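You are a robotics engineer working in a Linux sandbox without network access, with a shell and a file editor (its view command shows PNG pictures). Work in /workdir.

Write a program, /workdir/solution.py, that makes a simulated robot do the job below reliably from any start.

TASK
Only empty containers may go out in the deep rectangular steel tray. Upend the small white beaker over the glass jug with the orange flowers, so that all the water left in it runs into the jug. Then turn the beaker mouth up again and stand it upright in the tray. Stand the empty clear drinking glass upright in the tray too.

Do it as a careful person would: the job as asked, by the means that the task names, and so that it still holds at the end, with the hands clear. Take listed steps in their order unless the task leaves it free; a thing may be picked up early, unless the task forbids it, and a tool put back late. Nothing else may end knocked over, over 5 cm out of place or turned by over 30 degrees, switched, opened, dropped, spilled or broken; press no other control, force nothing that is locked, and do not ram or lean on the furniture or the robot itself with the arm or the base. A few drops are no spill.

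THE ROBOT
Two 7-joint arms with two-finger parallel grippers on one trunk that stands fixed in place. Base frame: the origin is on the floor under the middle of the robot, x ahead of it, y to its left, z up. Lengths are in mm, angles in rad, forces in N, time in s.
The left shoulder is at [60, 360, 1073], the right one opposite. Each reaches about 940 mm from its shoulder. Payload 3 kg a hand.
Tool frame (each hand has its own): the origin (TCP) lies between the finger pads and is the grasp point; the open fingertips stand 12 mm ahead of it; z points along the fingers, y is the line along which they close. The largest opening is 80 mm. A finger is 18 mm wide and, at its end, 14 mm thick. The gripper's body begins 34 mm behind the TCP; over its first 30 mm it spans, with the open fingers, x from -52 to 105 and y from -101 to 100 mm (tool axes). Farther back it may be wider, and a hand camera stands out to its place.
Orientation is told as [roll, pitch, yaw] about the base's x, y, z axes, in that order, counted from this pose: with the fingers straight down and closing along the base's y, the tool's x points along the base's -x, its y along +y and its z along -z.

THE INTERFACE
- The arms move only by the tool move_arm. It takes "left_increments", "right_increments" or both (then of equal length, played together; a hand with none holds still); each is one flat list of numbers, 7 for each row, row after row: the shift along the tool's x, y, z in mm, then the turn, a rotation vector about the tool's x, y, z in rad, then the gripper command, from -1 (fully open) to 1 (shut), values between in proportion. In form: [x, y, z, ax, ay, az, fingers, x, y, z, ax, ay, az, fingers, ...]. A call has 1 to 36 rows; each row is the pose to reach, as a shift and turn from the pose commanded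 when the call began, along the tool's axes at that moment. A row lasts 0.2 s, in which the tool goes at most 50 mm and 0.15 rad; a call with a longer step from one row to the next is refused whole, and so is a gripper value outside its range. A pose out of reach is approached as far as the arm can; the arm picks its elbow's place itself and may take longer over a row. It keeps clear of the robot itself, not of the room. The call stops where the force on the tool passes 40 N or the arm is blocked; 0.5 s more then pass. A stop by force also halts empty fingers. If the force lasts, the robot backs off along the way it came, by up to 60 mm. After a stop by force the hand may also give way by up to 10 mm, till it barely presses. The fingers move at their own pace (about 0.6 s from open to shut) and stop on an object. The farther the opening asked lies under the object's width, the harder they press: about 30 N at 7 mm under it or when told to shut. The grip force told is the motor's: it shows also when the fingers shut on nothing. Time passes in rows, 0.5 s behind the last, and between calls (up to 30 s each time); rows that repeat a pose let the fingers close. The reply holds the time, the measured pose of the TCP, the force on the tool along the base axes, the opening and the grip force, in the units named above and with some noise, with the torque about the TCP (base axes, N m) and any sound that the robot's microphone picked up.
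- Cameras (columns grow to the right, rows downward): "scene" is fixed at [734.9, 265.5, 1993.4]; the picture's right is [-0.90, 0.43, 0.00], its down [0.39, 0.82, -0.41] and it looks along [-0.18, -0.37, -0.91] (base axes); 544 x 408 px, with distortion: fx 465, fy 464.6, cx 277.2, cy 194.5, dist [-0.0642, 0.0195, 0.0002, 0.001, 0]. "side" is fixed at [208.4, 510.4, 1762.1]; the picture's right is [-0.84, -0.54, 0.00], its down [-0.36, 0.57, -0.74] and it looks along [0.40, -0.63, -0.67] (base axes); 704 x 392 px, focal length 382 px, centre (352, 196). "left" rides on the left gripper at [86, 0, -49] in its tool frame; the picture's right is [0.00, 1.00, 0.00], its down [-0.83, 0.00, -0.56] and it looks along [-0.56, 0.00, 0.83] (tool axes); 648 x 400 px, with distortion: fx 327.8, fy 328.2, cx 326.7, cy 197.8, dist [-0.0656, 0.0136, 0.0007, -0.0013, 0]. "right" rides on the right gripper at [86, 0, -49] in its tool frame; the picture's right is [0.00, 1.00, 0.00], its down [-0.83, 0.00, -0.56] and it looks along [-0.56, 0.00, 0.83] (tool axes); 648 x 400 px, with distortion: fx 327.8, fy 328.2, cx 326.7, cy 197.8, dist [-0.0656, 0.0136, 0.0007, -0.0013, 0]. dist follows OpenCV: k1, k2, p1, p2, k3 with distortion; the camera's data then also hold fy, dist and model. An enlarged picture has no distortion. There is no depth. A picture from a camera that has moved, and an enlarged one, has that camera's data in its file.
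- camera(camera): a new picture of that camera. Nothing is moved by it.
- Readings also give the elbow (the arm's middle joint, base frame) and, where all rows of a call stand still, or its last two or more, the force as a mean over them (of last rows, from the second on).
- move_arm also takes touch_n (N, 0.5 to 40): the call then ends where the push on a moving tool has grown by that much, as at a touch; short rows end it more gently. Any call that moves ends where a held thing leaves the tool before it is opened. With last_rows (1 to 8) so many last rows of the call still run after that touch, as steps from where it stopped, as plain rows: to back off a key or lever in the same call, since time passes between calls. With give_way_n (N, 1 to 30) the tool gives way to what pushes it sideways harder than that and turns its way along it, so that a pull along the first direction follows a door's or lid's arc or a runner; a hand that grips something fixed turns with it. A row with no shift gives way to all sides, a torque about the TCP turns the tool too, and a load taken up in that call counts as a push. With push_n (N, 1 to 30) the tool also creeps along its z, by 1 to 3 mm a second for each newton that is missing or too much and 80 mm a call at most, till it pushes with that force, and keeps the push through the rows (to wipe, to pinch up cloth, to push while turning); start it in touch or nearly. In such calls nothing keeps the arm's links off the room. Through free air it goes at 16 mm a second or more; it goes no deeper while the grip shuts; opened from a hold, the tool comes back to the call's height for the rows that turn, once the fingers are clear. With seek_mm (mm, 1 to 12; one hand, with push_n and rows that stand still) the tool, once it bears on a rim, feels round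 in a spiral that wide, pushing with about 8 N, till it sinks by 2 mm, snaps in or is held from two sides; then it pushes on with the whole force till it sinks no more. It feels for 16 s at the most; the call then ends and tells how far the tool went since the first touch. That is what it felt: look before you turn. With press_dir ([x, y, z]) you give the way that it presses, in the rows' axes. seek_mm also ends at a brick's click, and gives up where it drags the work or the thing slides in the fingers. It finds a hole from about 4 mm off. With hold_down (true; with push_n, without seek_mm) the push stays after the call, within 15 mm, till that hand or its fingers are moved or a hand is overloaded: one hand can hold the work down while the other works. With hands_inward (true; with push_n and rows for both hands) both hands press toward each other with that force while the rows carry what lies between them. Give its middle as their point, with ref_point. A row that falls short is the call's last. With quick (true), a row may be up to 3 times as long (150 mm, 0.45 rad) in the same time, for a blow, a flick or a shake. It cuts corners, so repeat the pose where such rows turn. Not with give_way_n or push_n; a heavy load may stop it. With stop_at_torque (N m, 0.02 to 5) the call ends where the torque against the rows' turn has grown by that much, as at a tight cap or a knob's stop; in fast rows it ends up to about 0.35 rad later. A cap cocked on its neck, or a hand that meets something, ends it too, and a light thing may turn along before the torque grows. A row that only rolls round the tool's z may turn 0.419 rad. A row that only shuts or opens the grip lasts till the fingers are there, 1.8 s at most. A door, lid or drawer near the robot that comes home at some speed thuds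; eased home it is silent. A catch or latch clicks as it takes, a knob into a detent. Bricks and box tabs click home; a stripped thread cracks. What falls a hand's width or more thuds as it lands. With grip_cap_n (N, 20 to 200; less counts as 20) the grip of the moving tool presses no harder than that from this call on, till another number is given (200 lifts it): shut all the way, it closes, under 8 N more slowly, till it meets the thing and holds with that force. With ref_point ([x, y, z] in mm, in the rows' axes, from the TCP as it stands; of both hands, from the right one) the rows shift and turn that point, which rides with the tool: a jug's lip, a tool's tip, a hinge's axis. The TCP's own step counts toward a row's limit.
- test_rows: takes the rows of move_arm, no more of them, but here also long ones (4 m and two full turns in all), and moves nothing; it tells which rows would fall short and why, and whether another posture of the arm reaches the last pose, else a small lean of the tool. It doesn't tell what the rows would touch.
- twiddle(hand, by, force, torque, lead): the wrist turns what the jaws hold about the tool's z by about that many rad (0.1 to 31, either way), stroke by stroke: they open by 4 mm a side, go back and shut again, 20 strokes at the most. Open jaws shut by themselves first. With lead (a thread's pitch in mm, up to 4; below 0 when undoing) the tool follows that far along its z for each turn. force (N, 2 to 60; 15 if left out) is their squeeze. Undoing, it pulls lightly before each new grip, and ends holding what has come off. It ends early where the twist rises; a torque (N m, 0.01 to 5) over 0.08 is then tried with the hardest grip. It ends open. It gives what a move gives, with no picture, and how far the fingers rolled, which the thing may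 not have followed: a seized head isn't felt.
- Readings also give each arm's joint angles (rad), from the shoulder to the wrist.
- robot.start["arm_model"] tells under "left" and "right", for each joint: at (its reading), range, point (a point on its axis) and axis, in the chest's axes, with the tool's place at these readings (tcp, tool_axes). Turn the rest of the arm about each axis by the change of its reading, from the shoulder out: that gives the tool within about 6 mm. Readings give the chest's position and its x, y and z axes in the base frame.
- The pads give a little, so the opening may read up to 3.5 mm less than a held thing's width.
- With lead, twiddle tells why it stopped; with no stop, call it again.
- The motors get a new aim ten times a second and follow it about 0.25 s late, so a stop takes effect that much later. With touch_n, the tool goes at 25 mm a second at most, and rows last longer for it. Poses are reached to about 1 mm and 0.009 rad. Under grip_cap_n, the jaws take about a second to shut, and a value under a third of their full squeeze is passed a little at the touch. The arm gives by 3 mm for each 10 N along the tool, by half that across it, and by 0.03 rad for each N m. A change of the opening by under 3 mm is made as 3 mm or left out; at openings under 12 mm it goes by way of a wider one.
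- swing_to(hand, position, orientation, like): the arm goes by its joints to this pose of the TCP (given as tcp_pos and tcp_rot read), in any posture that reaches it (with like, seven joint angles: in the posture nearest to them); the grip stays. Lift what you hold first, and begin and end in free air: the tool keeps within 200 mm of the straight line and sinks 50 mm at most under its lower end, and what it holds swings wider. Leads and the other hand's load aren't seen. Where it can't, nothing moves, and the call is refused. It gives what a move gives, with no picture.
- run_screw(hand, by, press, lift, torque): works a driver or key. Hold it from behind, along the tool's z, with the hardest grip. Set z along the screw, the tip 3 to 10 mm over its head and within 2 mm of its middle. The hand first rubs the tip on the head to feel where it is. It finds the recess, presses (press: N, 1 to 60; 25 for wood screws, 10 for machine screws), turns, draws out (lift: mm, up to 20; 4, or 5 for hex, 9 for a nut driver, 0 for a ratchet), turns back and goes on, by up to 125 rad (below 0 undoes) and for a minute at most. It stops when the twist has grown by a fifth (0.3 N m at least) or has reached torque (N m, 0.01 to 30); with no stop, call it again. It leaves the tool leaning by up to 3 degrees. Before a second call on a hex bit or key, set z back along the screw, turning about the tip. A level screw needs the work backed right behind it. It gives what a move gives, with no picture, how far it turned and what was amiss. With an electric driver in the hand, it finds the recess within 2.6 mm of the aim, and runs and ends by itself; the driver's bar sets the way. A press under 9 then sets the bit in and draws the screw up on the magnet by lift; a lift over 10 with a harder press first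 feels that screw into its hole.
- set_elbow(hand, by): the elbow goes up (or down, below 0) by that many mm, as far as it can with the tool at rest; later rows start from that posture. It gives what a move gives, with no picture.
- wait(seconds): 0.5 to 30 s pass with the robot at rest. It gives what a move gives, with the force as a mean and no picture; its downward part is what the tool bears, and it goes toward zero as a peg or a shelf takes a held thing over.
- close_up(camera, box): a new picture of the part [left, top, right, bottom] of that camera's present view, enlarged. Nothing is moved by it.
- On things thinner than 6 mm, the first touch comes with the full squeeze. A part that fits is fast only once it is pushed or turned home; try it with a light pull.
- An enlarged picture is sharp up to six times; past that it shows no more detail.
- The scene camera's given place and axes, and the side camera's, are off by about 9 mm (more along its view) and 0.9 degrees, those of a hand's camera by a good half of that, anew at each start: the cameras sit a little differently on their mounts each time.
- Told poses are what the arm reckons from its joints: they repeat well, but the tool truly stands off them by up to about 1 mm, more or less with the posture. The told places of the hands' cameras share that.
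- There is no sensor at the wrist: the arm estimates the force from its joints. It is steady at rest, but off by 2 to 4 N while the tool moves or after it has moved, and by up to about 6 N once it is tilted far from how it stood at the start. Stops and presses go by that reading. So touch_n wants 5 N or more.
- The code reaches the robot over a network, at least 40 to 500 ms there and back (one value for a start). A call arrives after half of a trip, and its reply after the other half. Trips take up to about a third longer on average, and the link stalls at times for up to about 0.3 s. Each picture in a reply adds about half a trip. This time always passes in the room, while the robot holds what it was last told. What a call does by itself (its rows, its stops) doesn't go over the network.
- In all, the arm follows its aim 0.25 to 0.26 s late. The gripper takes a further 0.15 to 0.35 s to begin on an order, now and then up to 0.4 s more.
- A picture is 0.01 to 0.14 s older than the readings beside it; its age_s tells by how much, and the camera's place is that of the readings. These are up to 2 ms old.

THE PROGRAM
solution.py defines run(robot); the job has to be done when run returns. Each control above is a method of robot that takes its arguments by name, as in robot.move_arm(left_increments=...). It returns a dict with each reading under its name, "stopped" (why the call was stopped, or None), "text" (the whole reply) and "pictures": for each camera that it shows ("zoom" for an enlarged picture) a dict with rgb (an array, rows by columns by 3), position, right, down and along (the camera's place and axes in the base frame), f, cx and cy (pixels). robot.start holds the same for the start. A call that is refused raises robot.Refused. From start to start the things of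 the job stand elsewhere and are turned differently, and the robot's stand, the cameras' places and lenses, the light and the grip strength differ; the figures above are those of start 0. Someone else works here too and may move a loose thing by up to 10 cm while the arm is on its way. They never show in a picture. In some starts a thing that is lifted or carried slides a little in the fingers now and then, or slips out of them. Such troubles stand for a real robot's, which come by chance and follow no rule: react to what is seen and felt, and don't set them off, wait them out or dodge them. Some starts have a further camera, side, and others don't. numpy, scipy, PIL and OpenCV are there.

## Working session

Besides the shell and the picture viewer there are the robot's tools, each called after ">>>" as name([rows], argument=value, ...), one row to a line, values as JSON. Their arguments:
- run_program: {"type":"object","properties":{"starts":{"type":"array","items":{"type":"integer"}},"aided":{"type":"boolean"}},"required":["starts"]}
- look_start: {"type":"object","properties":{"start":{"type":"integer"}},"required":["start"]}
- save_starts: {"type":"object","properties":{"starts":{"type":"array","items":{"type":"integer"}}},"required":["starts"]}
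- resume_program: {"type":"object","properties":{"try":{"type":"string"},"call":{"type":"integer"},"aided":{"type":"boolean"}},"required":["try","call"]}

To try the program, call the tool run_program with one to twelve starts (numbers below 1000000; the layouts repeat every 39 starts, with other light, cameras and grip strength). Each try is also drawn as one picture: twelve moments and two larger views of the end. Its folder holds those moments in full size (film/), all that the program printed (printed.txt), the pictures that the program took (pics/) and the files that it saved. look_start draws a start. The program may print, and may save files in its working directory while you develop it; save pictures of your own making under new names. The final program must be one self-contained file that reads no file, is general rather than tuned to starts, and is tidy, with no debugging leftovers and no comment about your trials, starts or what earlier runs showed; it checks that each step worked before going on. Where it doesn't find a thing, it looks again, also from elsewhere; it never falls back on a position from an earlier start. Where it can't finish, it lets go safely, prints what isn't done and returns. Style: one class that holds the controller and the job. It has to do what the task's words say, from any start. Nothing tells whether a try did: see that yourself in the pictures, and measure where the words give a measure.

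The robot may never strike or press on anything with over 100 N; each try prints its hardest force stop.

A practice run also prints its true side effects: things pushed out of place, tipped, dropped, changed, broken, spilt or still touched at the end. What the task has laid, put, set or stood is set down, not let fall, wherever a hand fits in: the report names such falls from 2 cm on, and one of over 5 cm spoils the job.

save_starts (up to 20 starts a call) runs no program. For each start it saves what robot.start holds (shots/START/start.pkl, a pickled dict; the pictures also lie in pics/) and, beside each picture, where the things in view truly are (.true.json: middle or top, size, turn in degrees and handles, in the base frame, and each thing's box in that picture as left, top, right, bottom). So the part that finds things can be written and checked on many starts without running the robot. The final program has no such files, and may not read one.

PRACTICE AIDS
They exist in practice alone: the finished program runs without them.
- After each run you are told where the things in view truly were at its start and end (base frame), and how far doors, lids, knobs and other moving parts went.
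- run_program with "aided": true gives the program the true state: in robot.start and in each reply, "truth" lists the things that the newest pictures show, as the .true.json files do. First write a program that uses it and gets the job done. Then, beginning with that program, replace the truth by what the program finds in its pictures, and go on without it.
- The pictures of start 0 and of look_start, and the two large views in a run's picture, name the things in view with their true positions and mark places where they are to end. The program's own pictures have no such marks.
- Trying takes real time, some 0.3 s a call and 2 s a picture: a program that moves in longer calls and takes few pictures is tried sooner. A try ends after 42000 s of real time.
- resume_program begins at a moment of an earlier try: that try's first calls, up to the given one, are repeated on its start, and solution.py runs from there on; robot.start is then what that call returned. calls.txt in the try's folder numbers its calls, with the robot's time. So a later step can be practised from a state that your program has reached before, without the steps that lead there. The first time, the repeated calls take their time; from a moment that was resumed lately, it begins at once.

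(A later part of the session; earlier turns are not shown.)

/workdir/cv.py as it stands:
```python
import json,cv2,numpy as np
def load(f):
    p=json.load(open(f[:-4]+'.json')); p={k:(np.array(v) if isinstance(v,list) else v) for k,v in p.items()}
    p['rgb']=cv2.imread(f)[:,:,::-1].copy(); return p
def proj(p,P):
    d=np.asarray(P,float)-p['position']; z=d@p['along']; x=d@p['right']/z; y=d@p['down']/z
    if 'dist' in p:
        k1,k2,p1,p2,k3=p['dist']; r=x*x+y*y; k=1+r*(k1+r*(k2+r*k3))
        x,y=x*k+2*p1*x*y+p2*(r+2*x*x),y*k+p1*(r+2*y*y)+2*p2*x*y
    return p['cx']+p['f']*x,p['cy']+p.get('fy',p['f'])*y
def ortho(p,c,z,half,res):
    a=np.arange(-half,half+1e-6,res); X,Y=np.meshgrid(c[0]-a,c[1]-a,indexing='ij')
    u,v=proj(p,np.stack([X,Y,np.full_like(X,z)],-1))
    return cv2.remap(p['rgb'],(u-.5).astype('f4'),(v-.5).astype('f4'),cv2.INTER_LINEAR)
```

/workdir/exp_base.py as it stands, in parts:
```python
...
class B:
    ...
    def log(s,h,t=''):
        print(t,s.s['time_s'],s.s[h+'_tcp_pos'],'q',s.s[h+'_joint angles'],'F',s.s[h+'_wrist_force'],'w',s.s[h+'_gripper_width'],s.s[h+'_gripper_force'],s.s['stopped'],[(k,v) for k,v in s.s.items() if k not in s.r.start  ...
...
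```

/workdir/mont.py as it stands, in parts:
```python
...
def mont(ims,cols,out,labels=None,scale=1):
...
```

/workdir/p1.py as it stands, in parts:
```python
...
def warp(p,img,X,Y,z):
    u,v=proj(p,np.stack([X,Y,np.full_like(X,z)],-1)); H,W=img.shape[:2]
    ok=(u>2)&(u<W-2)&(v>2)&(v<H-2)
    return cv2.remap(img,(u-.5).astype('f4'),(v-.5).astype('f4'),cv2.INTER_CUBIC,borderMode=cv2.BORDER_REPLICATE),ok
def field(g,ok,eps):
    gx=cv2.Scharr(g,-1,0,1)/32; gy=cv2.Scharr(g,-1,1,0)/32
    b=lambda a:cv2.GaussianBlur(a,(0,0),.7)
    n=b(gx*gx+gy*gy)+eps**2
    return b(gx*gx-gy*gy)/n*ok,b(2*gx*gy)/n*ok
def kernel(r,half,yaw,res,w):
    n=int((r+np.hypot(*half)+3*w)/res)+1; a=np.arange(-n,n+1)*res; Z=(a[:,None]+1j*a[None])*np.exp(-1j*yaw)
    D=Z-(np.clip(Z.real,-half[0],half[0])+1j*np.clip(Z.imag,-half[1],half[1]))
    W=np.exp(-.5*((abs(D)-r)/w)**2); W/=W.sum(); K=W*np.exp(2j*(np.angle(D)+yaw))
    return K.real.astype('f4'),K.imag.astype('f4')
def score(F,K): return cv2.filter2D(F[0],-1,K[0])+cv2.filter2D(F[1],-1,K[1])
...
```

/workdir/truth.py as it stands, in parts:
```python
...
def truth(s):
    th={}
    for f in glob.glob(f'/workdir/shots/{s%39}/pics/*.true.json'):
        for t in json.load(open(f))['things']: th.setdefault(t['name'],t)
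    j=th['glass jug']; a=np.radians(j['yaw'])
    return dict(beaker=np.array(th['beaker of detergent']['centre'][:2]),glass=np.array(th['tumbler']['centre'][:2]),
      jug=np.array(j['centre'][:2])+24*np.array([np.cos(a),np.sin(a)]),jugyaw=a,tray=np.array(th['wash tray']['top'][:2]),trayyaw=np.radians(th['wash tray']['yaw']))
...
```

>>> run_program(starts=[1,3,4,5,7,9,14,19,22,27,30,37], aided=true)

```text
start 1: the program ran to its end; ended at 76 s after 71 calls; force stops 0; side effects: none; picture: runs/007_start1/film.png
truly, at the start (base frame, mm): beaker of detergent middle [529.0, -200.0, 978.0], turned 139.0 degrees; glass jug middle [870.0, 62.0, 1023.0], turned -90.0 degrees; wash tray top [665.0, 88.0, 944.0], turned 5.0 degrees; tumbler middle [589.0, 355.0, 986.0], turned 108.0 degrees
truly, at the end (base frame, mm): beaker of detergent middle [529.0, -199.0, 978.0], turned 142.0 degrees; glass jug middle [870.0, 62.0, 1023.0], turned -90.0 degrees; wash tray top [665.0, 88.0, 944.0], turned 5.0 degrees; tumbler middle [623.0, 87.0, 990.0], turned 80.0 degrees
truly, parts that move: degreaser spray trigger turns from 0 (shut) to 20 (open) degrees: -0 at the start, -0 to -0 on the way, -0 at the end

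start 3: the program ran to its end; ended at 97 s after 71 calls; force stops 0; side effects: none; picture: runs/007_start3/film.png
truly, at the start (base frame, mm): beaker of detergent middle [632.0, -277.0, 978.0], turned 47.0 degrees; glass jug middle [862.0, 123.0, 1023.0], turned -173.0 degrees; wash tray top [625.0, 6.0, 944.0], turned -8.0 degrees; tumbler middle [555.0, 280.0, 986.0], turned 151.0 degrees; steel wash tray middle [625.0, 6.0, 977.0], turned -8.0 degrees
truly, at the end (base frame, mm): beaker of detergent middle [632.0, -277.0, 978.0], turned 47.0 degrees; glass jug middle [862.0, 123.0, 1023.0], turned -173.0 degrees; wash tray top [625.0, 6.0, 944.0], turned -8.0 degrees; tumbler middle [583.0, 15.0, 990.0], turned 127.0 degrees
truly, parts that move: degreaser spray trigger turns from 0 (shut) to 20 (open) degrees: -0 at the start, -0 to -0 on the way, -0 at the end; parts scale tare button slides from 0 (shut) to 2 (open) mm: -0 at the start, -0 to -0 on the way, -0 at the end; start key of the bath slides from 0 (shut) to 2 (open) mm: -0 at the start, -0 to -0 on the way, -0 at the end

start 4: the program ran to its end; ended at 107 s after 71 calls; force stops 0; side effects: none; picture: runs/007_start4/film.png
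truly, at the start (base frame, mm): beaker of detergent middle [576.0, -209.0, 978.0], turned -80.0 degrees; glass jug middle [890.0, 46.0, 1023.0], turned 106.0 degrees; wash tray top [626.0, 50.0, 944.0], turned 126.0 degrees; tumbler middle [590.0, 329.0, 986.0], turned -114.0 degrees
truly, at the end (base frame, mm): beaker of detergent middle [576.0, -209.0, 978.0], turned -80.0 degrees; glass jug middle [890.0, 46.0, 1023.0], turned 106.0 degrees; wash tray top [626.0, 50.0, 944.0], turned 126.0 degrees; tumbler middle [600.0, 89.0, 990.0], turned -138.0 degrees
truly, parts that move: degreaser spray trigger turns from 0 (shut) to 20 (open) degrees: -0 at the start, -0 to -0 on the way, -0 at the end

start 5: the program ran to its end; ended at 81 s after 71 calls; force stops 0; side effects: none; picture: runs/007_start5/film.png
truly, at the start (base frame, mm): beaker of detergent middle [562.0, -405.0, 978.0], turned -8.0 degrees; glass jug middle [855.0, -31.0, 1023.0], turned 177.0 degrees; wash tray top [581.0, -74.0, 944.0], turned -169.0 degrees; tumbler middle [572.0, 276.0, 986.0], turned -67.0 degrees
truly, at the end (base frame, mm): beaker of detergent middle [562.0, -405.0, 978.0], turned -8.0 degrees; glass jug middle [855.0, -31.0, 1023.0], turned 177.0 degrees; wash tray top [581.0, -74.0, 944.0], turned -169.0 degrees; tumbler middle [547.0, 180.0, 986.0], turned -69.0 degrees
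truly, parts that move: degreaser spray trigger turns from 0 (shut) to 20 (open) degrees: -0 at the start, -0 to -0 on the way, -0 at the end; parts scale tare button slides from 0 (shut) to 2 (open) mm: -0 at the start, -0 to -0 on the way, -0 at the end; start key of the bath slides from 0 (shut) to 2 (open) mm: -0 at the start, -0 to -0 on the way, -0 at the end

start 7: the program ran to its end; ended at 97 s after 71 calls; force stops 0; side effects: none; picture: runs/007_start7/film.png
truly, at the start (base frame, mm): beaker of detergent middle [488.0, -368.0, 978.0], turned -159.0 degrees; glass jug middle [753.0, 49.0, 1023.0], turned -79.0 degrees; wash tray top [492.0, -183.0, 944.0], turned -89.0 degrees; tumbler middle [534.0, 371.0, 986.0], turned -29.0 degrees; steel wash tray middle [492.0, -183.0, 977.0], turned -89.0 degrees
truly, at the end (base frame, mm): beaker of detergent middle [487.0, -368.0, 978.0], turned -159.0 degrees; glass jug middle [753.0, 49.0, 1023.0], turned -79.0 degrees; wash tray top [492.0, -183.0, 944.0], turned -89.0 degrees; tumbler middle [493.0, -136.0, 990.0], turned -80.0 degrees
truly, parts that move: degreaser spray trigger turns from 0 (shut) to 20 (open) degrees: -0 at the start, -0 to -0 on the way, -0 at the end; parts scale tare button slides from 0 (shut) to 2 (open) mm: -0 at the start, -0 to -0 on the way, -0 at the end

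start 9: the program ran to its end; ended at 82 s after 71 calls; force stops 0; side effects: none; picture: runs/007_start9/film.png
truly, at the start (base frame, mm): beaker of detergent middle [534.0, -327.0, 978.0], turned -44.0 degrees; glass jug middle [855.0, 22.0, 1023.0], turned 93.0 degrees; wash tray top [590.0, -28.0, 944.0], turned 170.0 degrees; tumbler middle [517.0, 251.0, 986.0], turned 102.0 degrees
truly, at the end (base frame, mm): beaker of detergent middle [535.0, -327.0, 978.0], turned -44.0 degrees; glass jug middle [855.0, 22.0, 1023.0], turned 93.0 degrees; wash tray top [590.0, -28.0, 944.0], turned 170.0 degrees; tumbler middle [547.0, -18.0, 990.0], turned 85.0 degrees
truly, parts that move: degreaser spray trigger turns from 0 (shut) to 20 (open) degrees: -0 at the start, -0 to -0 on the way, -0 at the end; parts scale tare button slides from 0 (shut) to 2 (open) mm: -0 at the start, -0 to -0 on the way, -0 at the end

start 14: the program ran to its end; ended at 97 s after 71 calls; force stops 0; side effects: none; picture: runs/007_start14/film.png
truly, at the start (base frame, mm): beaker of detergent middle [347.0, -156.0, 978.0], turned 84.0 degrees; glass jug middle [867.0, -17.0, 1023.0], turned 178.0 degrees; wash tray top [526.0, -101.0, 944.0], turned 178.0 degrees; tumbler middle [350.0, 65.0, 986.0], turned -32.0 degrees
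truly, at the end (base frame, mm): beaker of detergent middle [347.0, -156.0, 978.0], turned 84.0 degrees; glass jug middle [867.0, -17.0, 1023.0], turned 178.0 degrees; wash tray top [526.0, -101.0, 944.0], turned 178.0 degrees; tumbler middle [483.0, -98.0, 990.0], turned -34.0 degrees
truly, parts that move: degreaser spray trigger turns from 0 (shut) to 20 (open) degrees: -0 at the start, -0 to -0 on the way, -0 at the end

start 19: the program ran to its end; ended at 89 s after 71 calls; force stops 0; side effects: none; picture: runs/007_start19/film.png
truly, at the start (base frame, mm): beaker of detergent middle [675.0, -214.0, 978.0], turned 137.0 degrees; glass jug middle [920.0, 62.0, 1023.0], turned -90.0 degrees; wash tray top [694.0, 41.0, 944.0], turned 166.0 degrees; tumbler middle [553.0, 310.0, 986.0], turned 127.0 degrees
truly, at the end (base frame, mm): beaker of detergent middle [676.0, -214.0, 978.0], turned 137.0 degrees; glass jug middle [920.0, 62.0, 1023.0], turned -90.0 degrees; wash tray top [694.0, 41.0, 944.0], turned 166.0 degrees; tumbler middle [652.0, 54.0, 990.0], turned 103.0 degrees
truly, parts that move: degreaser spray trigger turns from 0 (shut) to 20 (open) degrees: -0 at the start, -0 to -0 on the way, -0 at the end; start key of the bath slides from 0 (shut) to 2 (open) mm: -0 at the start, -0 to -0 on the way, -0 at the end

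start 22: the program ran to its end; ended at 99 s after 71 calls; force stops 0; side effects: none; picture: runs/007_start22/film.png
truly, at the start (base frame, mm): beaker of detergent middle [449.0, -368.0, 978.0], turned -82.0 degrees; glass jug middle [903.0, 105.0, 1023.0], turned 13.0 degrees; wash tray top [486.0, 50.0, 944.0], turned -62.0 degrees; tumbler middle [457.0, 364.0, 986.0], turned -52.0 degrees; steel wash tray middle [486.0, 50.0, 977.0], turned -62.0 degrees; empty clutch basket middle [640.0, -165.0, 966.0], turned -90.0 degrees
truly, at the end (base frame, mm): beaker of detergent middle [450.0, -369.0, 978.0], turned -82.0 degrees; glass jug middle [903.0, 105.0, 1023.0], turned 13.0 degrees; wash tray top [486.0, 50.0, 944.0], turned -62.0 degrees; tumbler middle [467.0, 93.0, 990.0], turned -86.0 degrees
truly, parts that move: degreaser spray trigger turns from 0 (shut) to 20 (open) degrees: -0 at the start, -0 to -0 on the way, -0 at the end; parts scale tare button slides from 0 (shut) to 2 (open) mm: -0 at the start, -0 to -0 on the way, -0 at the end; start key of the bath slides from 0 (shut) to 2 (open) mm: -0 at the start, -0 to -0 on the way, -0 at the end; time dial of the bath turns from 0 (shut) to 108 (open) degrees: 0 at the start, 0 to 0 on the way, 0 at the end

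start 27: the program ran to its end; ended at 93 s after 71 calls; force stops 0; side effects: none; picture: runs/007_start27/film.png
truly, at the start (base frame, mm): beaker of detergent middle [350.0, -318.0, 978.0], turned 134.0 degrees; glass jug middle [848.0, -52.0, 1023.0], turned 158.0 degrees; wash tray top [407.0, -115.0, 944.0], turned -94.0 degrees; tumbler middle [392.0, 331.0, 986.0], turned -23.0 degrees
truly, at the end (base frame, mm): beaker of detergent middle [351.0, -318.0, 978.0], turned 134.0 degrees; glass jug middle [848.0, -52.0, 1023.0], turned 158.0 degrees; wash tray top [407.0, -115.0, 944.0], turned -94.0 degrees; tumbler middle [414.0, -68.0, 990.0], turned -68.0 degrees
truly, parts that move: degreaser spray trigger turns from 0 (shut) to 20 (open) degrees: -0 at the start, -0 to -0 on the way, -0 at the end

start 30: the program ran to its end; ended at 89 s after 71 calls; force stops 0; side effects: none; picture: runs/007_start30/film.png
truly, at the start (base frame, mm): beaker of detergent middle [693.0, -386.0, 978.0], turned -34.0 degrees; glass jug middle [909.0, -32.0, 1023.0], turned -96.0 degrees; wash tray top [618.0, -44.0, 944.0], turned 102.0 degrees; tumbler middle [605.0, 413.0, 986.0], turned -94.0 degrees; steel wash tray middle [618.0, -44.0, 977.0], turned 102.0 degrees
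truly, at the end (base frame, mm): beaker of detergent middle [692.0, -386.0, 978.0], turned -34.0 degrees; glass jug middle [909.0, -32.0, 1023.0], turned -96.0 degrees; wash tray top [618.0, -44.0, 944.0], turned 102.0 degrees; tumbler middle [611.0, 2.0, 990.0], turned -133.0 degrees
truly, parts that move: parts scale tare button slides from 0 (shut) to 2 (open) mm: -0 at the start, -0 to -0 on the way, -0 at the end; degreaser spray trigger turns from 0 (shut) to 20 (open) degrees: -0 at the start, -0 to -0 on the way, -0 at the end; start key of the bath slides from 0 (shut) to 2 (open) mm: -0 at the start, -0 to -0 on the way, -0 at the end; time dial of the bath turns from 0 (shut) to 108 (open) degrees: 0 at the start, 0 to 0 on the way, 0 at the end

start 37: the program ran to its end; ended at 90 s after 71 calls; force stops 0; side effects: none; picture: runs/007_start37/film.png
truly, at the start (base frame, mm): beaker of detergent middle [478.0, -44.0, 978.0], turned 154.0 degrees; glass jug middle [904.0, 95.0, 1023.0], turned -174.0 degrees; wash tray top [583.0, 195.0, 944.0], turned 18.0 degrees; tumbler middle [512.0, 443.0, 986.0], turned 25.0 degrees
truly, at the end (base frame, mm): beaker of detergent middle [479.0, -44.0, 978.0], turned 154.0 degrees; glass jug middle [904.0, 95.0, 1023.0], turned -174.0 degrees; wash tray top [583.0, 195.0, 944.0], turned 18.0 degrees; tumbler middle [542.0, 185.0, 990.0], turned -5.0 degrees
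truly, parts that move: degreaser spray trigger turns from 0 (shut) to 20 (open) degrees: -0 at the start, -0 to -0 on the way, -0 at the end
```

```bash
cd /workdir; python3 - <<'E'
import re,glob
for f in sorted(glob.glob('runs/007*/printed.txt')):
    L=open(f).read().split('\n'); out=[]; z=None
    for l in L[10:]:
        m=re.match(r'(\w*) ([\d.]+) \[([^\]]*)\] q.* w ([\d.-]+) ([\d.-]+)',l)
        if m: p=eval(m[3]); w=m[4]; g=m[5]; continue
        m=re.match(r'(\w+) (\[\(.*)',l)
        if m:
            d={a:(b,c) for a,b,c in eval(m[2])}
            if 'start5/' in f and len(out)<6 and 'p' in dir(): print(m[1],p,d['tumble'])
            if m[1] in('lift','over'):
                k='tumble' if float(w)<30 else 'beaker'
                out.append('%s/%.0f/%d'%(w,p[2]-d[k][0][2],d[k][1]))
    print(f[9:17],g,*out)
E
grep -h "stopped in" runs/007_start1/printed.txt | cut -c130-600
```

```text
start1/p 0.0 4.1/30/4 4.1/30/3 4.1/30/3 3.5/30/3 56.0/20/0 57.4/30/0 57.4/30/0 57.4/30/0
start14/ 0.1 4.8/31/4 4.8/30/3 4.8/31/3 4.8/32/4 55.2/19/0 55.2/19/1 55.2/20/1 55.2/19/1
start19/ 0.0 3.6/30/4 3.6/29/3 3.6/29/3 3.6/29/3 55.6/20/1 55.6/19/1 55.6/19/0 55.6/19/1
start22/ 0.0 3.6/31/4 3.6/30/3 3.6/30/3 3.6/30/4 55.4/20/0 55.4/20/1 55.4/20/0 55.4/19/0
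start27/ 0.0 4.5/30/4 4.5/29/3 4.5/30/4 4.5/30/3 55.3/19/1 55.3/19/1 55.3/20/1 55.3/20/1
start3/p 0.0 4.3/30/4 4.3/30/3 4.3/30/3 4.3/30/3 56.2/20/0 56.2/19/0 56.2/20/0 56.2/19/0
start30/ 0.1 4.0/31/4 4.0/30/3 4.0/30/3 4.0/31/3 55.9/20/0 55.9/19/0 55.9/19/0 55.9/20/0
start37/ 0.0 4.7/30/4 4.7/29/4 4.7/30/4 4.7/30/3 56.2/19/0 56.2/19/1 56.2/19/0 56.2/20/0
start4/p 0.0 4.6/32/5 4.6/30/3 4.6/31/3 4.6/30/3 55.9/20/0 55.9/20/0 55.9/20/0 55.9/20/0
near (300.2, -362.5, 1398.7) ([572.0, 276.0, 986.0], 0)
near (577.5, 313.5, 1174.4) ([572.0, 276.0, 986.0], 0)
near (578.9, 313.6, 1064.3) ([557.0, 221.0, 986.0], 0)
shut (566.4, 257.3, 1014.2) ([547.0, 180.0, 986.0], 0)
lift (567.5, 257.3, 1034.3) ([547.0, 180.0, 986.0], 0)
lift (567.0, 256.7, 1073.3) ([547.0, 180.0, 986.0], 0)
lift (567.2, 257.2, 1114.1) ([547.0, 180.0, 986.0], 0)
over (560.6, -54.4, 1116.3) ([547.0, 180.0, 986.0], 0)
down (562.6, -54.6, 1007.9) ([547.0, 180.0, 986.0], 0)
end (561.8, -55.2, 1167.5) ([547.0, 180.0, 986.0], 0)
near (301.0, 360.2, 1400.3) ([547.0, 180.0, 986.0], 0)
near (561.6, -404.7, 1157.8) ([547.0, 180.0, 986.0], 0)
near (562.0, -405.1, 1046.6) ([547.0, 180.0, 986.0], 0)
shut (562.1, -405.4, 997.6) ([547.0, 180.0, 986.0], 0)
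lift (562.1, -404.9, 1017.0) ([547.0, 180.0, 986.0], 0)
lift (562.4, -404.8, 1056.5) ([547.0, 180.0, 986.0], 0)
start5/p 0.1 0.0/48/0 0.0/87/0 0.0/128/0 0.0/130/0 55.4/20/0 55.4/20/0 55.4/20/0 55.4/20/0
start7/p 0.1 4.1/31/5 4.1/30/3 4.1/31/4 4.1/30/4 55.5/19/1 55.5/19/1 55.5/19/1 55.5/18/0
start9/p 0.0 4.2/31/4 4.2/30/3 4.2/30/3 4.2/30/3 55.5/18/0 55.5/18/0 55.5/19/0 55.5/18/0
(left hand): the force on the tool changed by as much as was asked; the commanded pose now lies on the row's line, as far along as the tool got [('stopped in row 9 (left hand)', "the force on the tool changed by as much as was asked; the commanded pose now lies on the row's line, as far along as the tool got")]
w 6 (right hand): the force on the tool changed by as much as was asked; the commanded pose now lies on the row's line, as far along as the tool got [('stopped in row 6 (right hand)', "the force on the tool changed by as much as was asked; the commanded pose now lies on the row's line, as far along as the tool got")]
```

```bash
cd /workdir && ls runs/007_start1/pics/*.png | xargs -n1 basename | tr '\n' ' '; cat > p2.py <<'E'
from p1 import *
import glob
SH={'beaker':(1015,27.8,(0,0),1.),'glass':(1032,39,(0,0),1.2),'jug':(1106,51,(0,0),1.2),'tray':(1015,19,(97,62),3)}
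seq=['left','glass','tray','jug','right','beaker','tray','jug','scene','beaker','glass','tray','jug','side','beaker','glass','tray','jug','left','jug','right','jug']
if __name__=='__main__':
  avg={k:[] for k in SH}
  for d in sorted(glob.glob('runs/00[67]_*')):
    s=int(d.split('start')[1]); t=truth(s); fs=sorted(glob.glob(d+'/pics/*.png'))[4:]; o=[]
    for f,n in zip(fs,seq):
        if n not in SH: o.append('|'); continue
        p=load(f); z,r,h,w=SH[n]; res=.6 if n!='tray' else 1.; e=r+np.hypot(*h)+45
        a=np.arange(-e,e,res); X,Y=np.meshgrid(t[n][0]+a,t[n][1]+a,indexing='ij')
        g=np.log(p['rgb'].astype('f4').mean(2)+20); px=res*p['f']/np.linalg.norm(p['position']-[*t[n],z])
        g=cv2.GaussianBlur(g,(0,0),max(.3,.6*px))
        F=field(*warp(p,g,X,Y,z),.008); S=score(F,kernel(r,h,t['trayyaw'],res,w)); S[np.hypot(X-t[n][0],Y-t[n][1])>40]=0
        i=np.unravel_index(S.argmax(),S.shape); c=np.array([X[i],Y[i]]); S2=S[np.hypot(X-c[0],Y-c[1])>8].max()
        o.append('%s%2.0f/%2.0f:%2.0f'%(n[0],100*S[i],100*S2,np.linalg.norm(c-t[n])))
        if S[i]>.45:
            yaw=t['trayyaw'] if n=='tray' else t['jugyaw'] if n=='jug' else 0; e-=35
            a=np.linspace(-e,e,501); Z=(a[:,None]+1j*a[None])*np.exp(1j*yaw)+c[0]+1j*c[1]
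            avg[n].append(warp(p,p['rgb'],Z.real,Z.imag,z)[0].astype('f4'))
    print('%2d'%s,*o)
  ims=[]
  for n in SH:
    im=np.mean(avg[n],0); ims.append(np.clip(im*1.3,0,255).astype('u1')); z,r,h,w=SH[n]; e=r+np.hypot(*h)+10; a=np.linspace(-e,e,501); g=im.mean(2)
    for prof,R in ((g[:,240:261].mean(1),r+h[0]),(g[240:261].mean(0),r+h[1])):
        x=R+np.arange(-4,4.1,.5)*(2 if n=='tray' else 1); print(n,R,np.interp(x,a,prof).round().astype(int),np.interp(-x,a,prof).round().astype(int))
  mont(ims,4,'v/a.png')
E
python3 p2.py
```

```text
000_left.png 000_right.png 000_scene.png 000_side.png 002_left.png 003_zoom.png 004_zoom.png 005_zoom.png 007_right.png 008_zoom.png 009_zoom.png 010_zoom.png 011_scene.png 012_zoom.png 013_zoom.png 014_zoom.png 015_zoom.png 016_side.png 017_zoom.png 018_zoom.png 019_zoom.png 020_zoom.png 024_left.png 025_zoom.png 031_right.png 032_zoom.png 035_left.png 037_left.png 039_left.png 044_left.png 050_left.png 056_left.png 058_right.png 061_right.png 063_right.png 068_right.png 075_right.png 081_right.png  2 | g86/29: 6 t85/68: 9 j62/29:16 | b97/43: 7 t85/67: 3 j61/31:13 | b96/83:35 g93/37:19 t89/80:24 j83/75:23 | b97/46: 9 g88/42:24 t87/66:14 j61/31:16 | j82/39: 4 | j54/37:11
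 1 | g91/38: 6 t85/64: 9 j39/19:15 | b97/50: 3 t86/69: 6 j46/23: 7 | b97/79: 6 g85/29:15 t86/73:11 j75/70:16 | b98/87: 3 g88/40: 7 t87/74: 7 j74/36: 7 | j75/40: 3 | j62/35: 5
14 | g85/38: 9 t87/74: 9 j47/32:14 | b98/63: 3 t89/70: 2 j53/18: 3 | b98/59:33 g85/37:31 t83/71:28 j56/55:22 | b97/55: 6 g83/29: 5 t86/71: 5 j76/42: 5 | j46/37: 9 | j53/52: 5
19 | g82/32: 7 t77/59:10 j42/14:15 | b98/38: 7 t84/65:10 j49/20:16 | b98/77:19 g89/43:12 t86/73:13 j81/54:11 | b98/60:11 g88/36:18 t89/77:14 j53/23:14 | j65/29: 5 | j70/40: 4
22 | g84/38: 4 t87/71: 4 j74/38:12 | b96/51: 3 t88/62: 6 j38/21:21 | b98/66:23 g91/36:23 t90/69:22 j79/77:27 | b97/37: 8 g89/47: 7 t89/69: 8 j68/24: 7 | j65/38: 3 | j76/26: 3
27 | g84/39: 8 t82/66: 6 j58/17: 7 | b98/79:14 t87/71:16 j42/13:27 | b98/86:18 g88/35:12 t91/76:16 j77/68:29 | b96/40:22 g90/40: 6 t85/64:15 j80/44: 8 | j65/38: 8 | j68/63:20
 3 | g85/44: 6 t84/70:11 j54/36:20 | b95/44:11 t85/65:11 j40/28: 9 | b99/69:31 g92/38:30 t90/80:31 j67/59:33 | b95/31:28 g90/40:19 t85/76:23 j81/29:18 | j76/65: 1 | j54/26:12
30 | g86/35: 4 t85/64: 3 j31/21: 6 | b96/38:11 t91/65:11 j52/27:12 | b98/82:23 g92/38:30 t91/77:25 j84/77:30 | b97/37:15 g85/38:26 t88/64:17 j51/22:14 | j70/31: 2 | j72/35: 9
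37 | g89/28: 1 t90/69: 2 j44/20: 4 | b98/45: 1 t88/70: 5 j47/30: 5 | b98/84:20 g90/33:17 t90/78:17 j75/65:17 | b97/43: 6 g82/35: 6 t89/71: 5 j77/25: 3 | j75/41: 1 | j51/30: 4
 4 | g86/40: 5 t87/69: 7 j61/30:14 | b97/47: 2 t85/66: 2 j63/26: 2 | b98/63:13 g93/44:21 t87/67:16 j80/61:16 | b97/56:13 g85/35:11 t88/65:12 j79/31:11 | j74/52: 5 | j83/43: 4
 5 | g88/43:12 t69/60:29 j39/17:37 | b97/44: 8 t90/71: 3 j58/27:11 | b98/72: 9 g92/43:13 t90/81:11 j73/44:15 | b98/45: 6 g87/41: 9 t88/74: 8 j66/26:10 | j70/35: 8 | j57/46: 7
 7 | g90/34: 7 t72/59:20 j42/20:12 | b98/57: 4 t90/65: 4 j36/15: 2 | b98/80:10 g91/40:19 t88/70:12 j77/73:20 | b97/49:11 g81/34: 6 t91/68: 9 j85/42: 7 | j79/60: 7 | j79/45: 4
 9 | g87/29:11 t88/70:11 j43/23:11 | b98/51:10 t87/70: 7 j51/28: 1 | b97/56:31 g85/39:25 t84/71:27 j82/77:16 | b98/66: 4 g89/34: 5 t89/76: 4 j65/21: 4 | j77/43:15 | j56/35:13
beaker 27.8 [126 128 130 133 136 144 168 206 221 212 183 127  94  91  90  91  90] [118 120 121 125 127 135 168 207 222 217 180 138 116 113 112 111 111]
beaker 27.8 [123 125 126 127 130 142 163 210 224 217 189 135 113 109 105 105 105] [144 148 151 155 160 169 195 222 226 215 180 126  99  94  92  91  91]
glass 39 [80 80 80 79 76 70 63 65 60 52 65 69 69 78 81 83 82] [95 95 92 86 71 57 56 54 47 56 74 80 81 83 85 86 86]
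glass 39 [89 89 89 85 76 67 64 55 53 63 68 76 83 84 85 86 86] [ 94  97 100 103 102  87  59  56  59  63  67  81  81  86  88  88  88]
jug 51 [127 127 125 127 132 136 138 137 131 123 116 112 112 110 109 109 109] [139 139 140 142 143 145 149 148 146 143 137 134 134 135 136 136 137]
jug 51 [131 129 128 129 131 134 133 134 131 122 114 108 106 106 106 106 106] [128 129 130 129 130 133 136 137 132 124 117 111 110 111 110 109 109]
tray 116 [110 109 112 125 144 159 166 172 174 167 152 125 101  92  85  79  77] [111 111 112 121 136 155 171 173 166 157 144 120 102  84  74  71  71]
tray 81 [115 113 112 124 134 146 158 168 167 159 142 122  90  70  66  64  63] [114 115 114 117 137 161 174 174 173 172 158 124  99  80  70  66  64]
```

View /workdir/v/a.png

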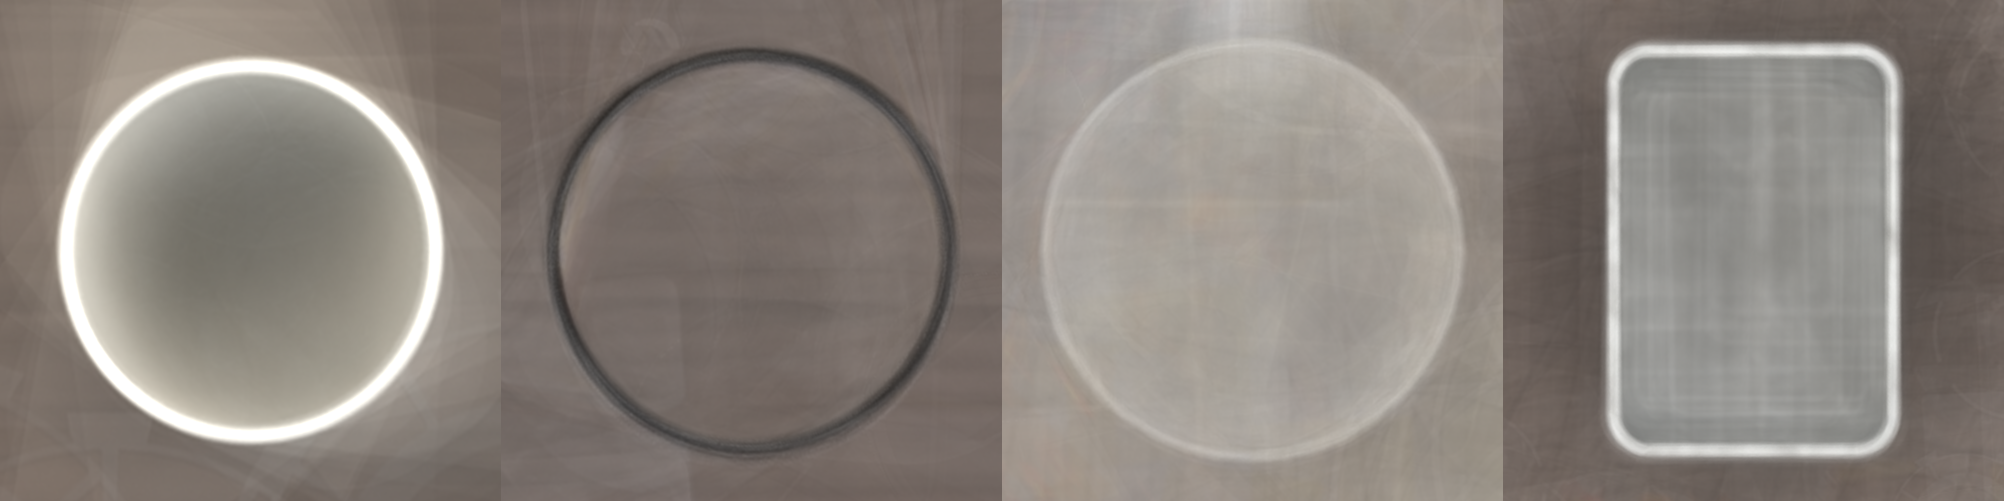

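```bash
cd /workdir && ls && cat truth.py kin.py exp_base.py cv.py mont.py pm.py
```

```text
cv.py
exp_base.py
k1.py
kin.py
mont.py
p1.py
p2.py
pics
pm.py
runs
shots
solution.py
start0
summ.py
truth.py
v
import json,glob,pickle,numpy as np
def truth(s):
    th={}
    for f in glob.glob(f'/workdir/shots/{s%39}/pics/*.true.json'):
        for t in json.load(open(f))['things']: th.setdefault(t['name'],t)
    j=th['glass jug']; a=np.radians(j['yaw'])
    return dict(beaker=np.array(th['beaker of detergent']['centre'][:2]),glass=np.array(th['tumbler']['centre'][:2]),
      jug=np.array(j['centre'][:2])+24*np.array([np.cos(a),np.sin(a)]),jugyaw=a,tray=np.array(th['wash tray']['top'][:2]),trayyaw=np.radians(th['wash tray']['yaw']))
def start(s): return pickle.load(open(f'/workdir/shots/{s}/start.pkl','rb'))
if __name__=='__main__':
    R=np.array([60,-360]);L=np.array([60,360]);n=np.linalg.norm
    for s in range(39):
        t=truth(s); print(s,'jug R %.0f L %.0f | beaker R %.0f L %.0f | tray R %.0f L %.0f | glass R %.0f L %.0f'%tuple(n(t[k]-S) for k in('jug','beaker','tray','glass') for S in(R,L)))
import numpy as np
from scipy.spatial.transform import Rotation as Rot
R0=np.diag([-1.,1,-1])
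def rv(v): return Rot.from_rotvec(v).as_matrix()
def side(az,dip,roll=0):
    z=np.array([np.cos(az)*np.cos(dip),np.sin(az)*np.cos(dip),-np.sin(dip)]); y=np.array([np.sin(az),-np.cos(az),0])
    return np.stack([np.cross(y,z),y,z],1)@rv([0,0,roll])
class Arm:
    def __init__(s,st,h):
        m=st['arm_model'][h]; c=np.array(st['chest position'])
        s.at=np.array(m['at']); s.lo,s.hi=np.array(m['range']).T; s.pt=np.array(m['point'])+c; s.ax=np.array(m['axis']); s.ax/=np.linalg.norm(s.ax,axis=1)[:,None]
        s.tcp=np.array(m['tcp'])+c; s.R=np.array(m['tool_axes']).T
    def fk(s,q):
        Rs=rv(s.ax*(q-s.at)[:,None]); R=np.eye(3); t=np.zeros(3); P=[];A=[]
        for i in range(7):
            P.append(R@s.pt[i]+t); A.append(R@s.ax[i])
            t=t+R@(s.pt[i]-Rs[i]@s.pt[i]); R=R@Rs[i]
        return R@s.tcp+t,R@s.R,np.array(P),np.array(A)
    def ik(s,p,R,q,n=60):
        q=np.array(q,float)
        for _ in range(n):
            p0,Rq,P,A=s.fk(q); e=np.r_[(p-p0)/300,Rot.from_matrix(R@Rq.T).as_rotvec()]
            if np.linalg.norm(e)<1e-3: return q,True
            J=np.vstack([np.cross(A,p0-P).T/300,A.T]); d=J.T@np.linalg.solve(J@J.T+1e-3*np.eye(6),e)
            q=np.clip(q+d*min(1,.4/abs(d).max()),s.lo,s.hi)
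        return q,False
import numpy as np
from scipy.spatial.transform import Rotation as Rot
np.set_printoptions(precision=2,suppress=True,linewidth=200)
R0=np.diag([-1.,1,-1])
def rv(v): return Rot.from_rotvec(v).as_matrix()
def side(az,dip,roll=0):
    z=np.array([np.cos(az)*np.cos(dip),np.sin(az)*np.cos(dip),-np.sin(dip)]); y=np.array([np.sin(az),-np.cos(az),0])
    return np.stack([np.cross(y,z),y,z],1)@rv([0,0,roll])
def top(yaw): return rv([0,0,yaw])@R0
class B:
    def __init__(s,robot):
        s.r=robot; s.s=robot.start; s.g={'left':-1,'right':-1}
    def pose(s,h): return np.array(s.s[h+'_tcp_pos']),Rot.from_euler('xyz',s.s[h+'_tcp_rot']).as_matrix()@R0
    def log(s,h,t=''):
        print(t,s.s['time_s'],s.s[h+'_tcp_pos'],'q',s.s[h+'_joint angles'],'F',s.s[h+'_wrist_force'],'w',s.s[h+'_gripper_width'],s.s[h+'_gripper_force'],s.s['stopped'],[(k,v) for k,v in s.s.items() if k not in s.r.start and 'joints allow' not in k])
    def go(s,h,way,g=None,mm=40,rad=.12,t='',**kw):
        if g is not None: s.g[h]=g
        p,R=s.pose(h); pts=[]
        for p1,R1 in way:
            p1=np.array(p1,float); w=Rot.from_matrix(R.T@R1).as_rotvec(); n=max(1,int(np.ceil(max(np.linalg.norm(p1-p)/mm,np.linalg.norm(w)/rad))))
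            pts+=[(p+(p1-p)*k/n,R@rv(w*k/n)) for k in range(1,n+1)]; p,R=p1,R1
        for i in range(0,len(pts),36):
            p,R=s.pose(h); rows=[]
            for p1,R1 in pts[i:i+36]: rows+=[*(R.T@(p1-p)),*Rot.from_matrix(R.T@R1).as_rotvec(),s.g[h]]
            s.s=s.r.move_arm(**{h+'_increments':[float(x) for x in rows]},**kw)
            if s.s['stopped']: break
        s.log(h,t)
    def grip(s,h,g):
        s.g[h]=g; s.s=s.r.move_arm(**{h+'_increments':[0,0,0,0,0,0,g]*2}); s.log(h,'grip')
    def swing(s,h,p,R,like):
        s.s=s.r.swing_to(hand=h,position=[float(x) for x in p],orientation=Rot.from_matrix(R@R0.T).as_euler('xyz').tolist(),like=like); s.log(h,'swing')
    def zoom(s,cam,c,sz,p=None):
        p=p or s.r.start['pictures'][cam]
        d=np.array(c)-p['position']; z=d@p['along']
        u=p['cx']+p['f']*(d@p['right'])/z; v=p['cy']+p['f']*(d@p['down'])/z; h=sz*p['f']/z
        H,W=p['rgb'].shape[:2]
        r=s.r.close_up(camera=cam,box=[max(0,int(u-h)),max(0,int(v-h)),min(W,int(u+h)),min(H,int(v+h))]); return r
    def th(s,n,r=None): return next((t for t in (r or s.r.start)['truth'] if t['name'].startswith(n)),None)
import json,cv2,numpy as np
def load(f):
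    p=json.load(open(f[:-4]+'.json')); p={k:(np.array(v) if isinstance(v,list) else v) for k,v in p.items()}
    p['rgb']=cv2.imread(f)[:,:,::-1].copy(); return p
def proj(p,P):
    d=np.asarray(P,float)-p['position']; z=d@p['along']; x=d@p['right']/z; y=d@p['down']/z
    if 'dist' in p:
        k1,k2,p1,p2,k3=p['dist']; r=x*x+y*y; k=1+r*(k1+r*(k2+r*k3))
        x,y=x*k+2*p1*x*y+p2*(r+2*x*x),y*k+p1*(r+2*y*y)+2*p2*x*y
    return p['cx']+p['f']*x,p['cy']+p.get('fy',p['f'])*y
def ortho(p,c,z,half,res):
    a=np.arange(-half,half+1e-6,res); X,Y=np.meshgrid(c[0]-a,c[1]-a,indexing='ij')
    u,v=proj(p,np.stack([X,Y,np.full_like(X,z)],-1))
    return cv2.remap(p['rgb'],(u-.5).astype('f4'),(v-.5).astype('f4'),cv2.INTER_LINEAR)
import pickle,sys,cv2,numpy as np
def mont(ims,cols,out,labels=None,scale=1):
    h=max(i.shape[0] for i in ims); w=max(i.shape[1] for i in ims)
    rows=(len(ims)+cols-1)//cols
    M=np.zeros((rows*h,cols*w,3),np.uint8)
    for k,i in enumerate(ims):
        r,c=divmod(k,cols); M[r*h:r*h+i.shape[0],c*w:c*w+i.shape[1]]=i
        if labels: cv2.putText(M,str(labels[k]),(c*w+4,r*h+18),0,0.6,(255,255,0),2)
    if scale!=1: M=cv2.resize(M,None,fx=scale,fy=scale,interpolation=cv2.INTER_AREA if scale<1 else cv2.INTER_CUBIC)
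    cv2.imwrite(out,M[:,:,::-1])
if __name__=='__main__':
    cam=sys.argv[1]; ss=range(int(sys.argv[2]),int(sys.argv[3]))
    mont([pickle.load(open(f'shots/{s}/start.pkl','rb'))['pictures'][cam]['rgb'] for s in ss],int(sys.argv[4]),sys.argv[5],list(ss))
import glob,cv2,sys
from mont import mont
d=glob.glob(f'runs/{int(sys.argv[1]):03d}_*')[0]
fs=sorted(glob.glob(d+'/pics/'+(sys.argv[2] if len(sys.argv)>2 else '*')+'.png'))
if len(sys.argv)>3: fs=eval('fs['+sys.argv[3]+']')
mont([cv2.imread(f)[:,:,::-1] for f in fs],3 if len(fs)<=15 else 4,'v/a.png',[f.split('/')[-1] for f in fs],1 if len(fs)<=15 else .72)
```

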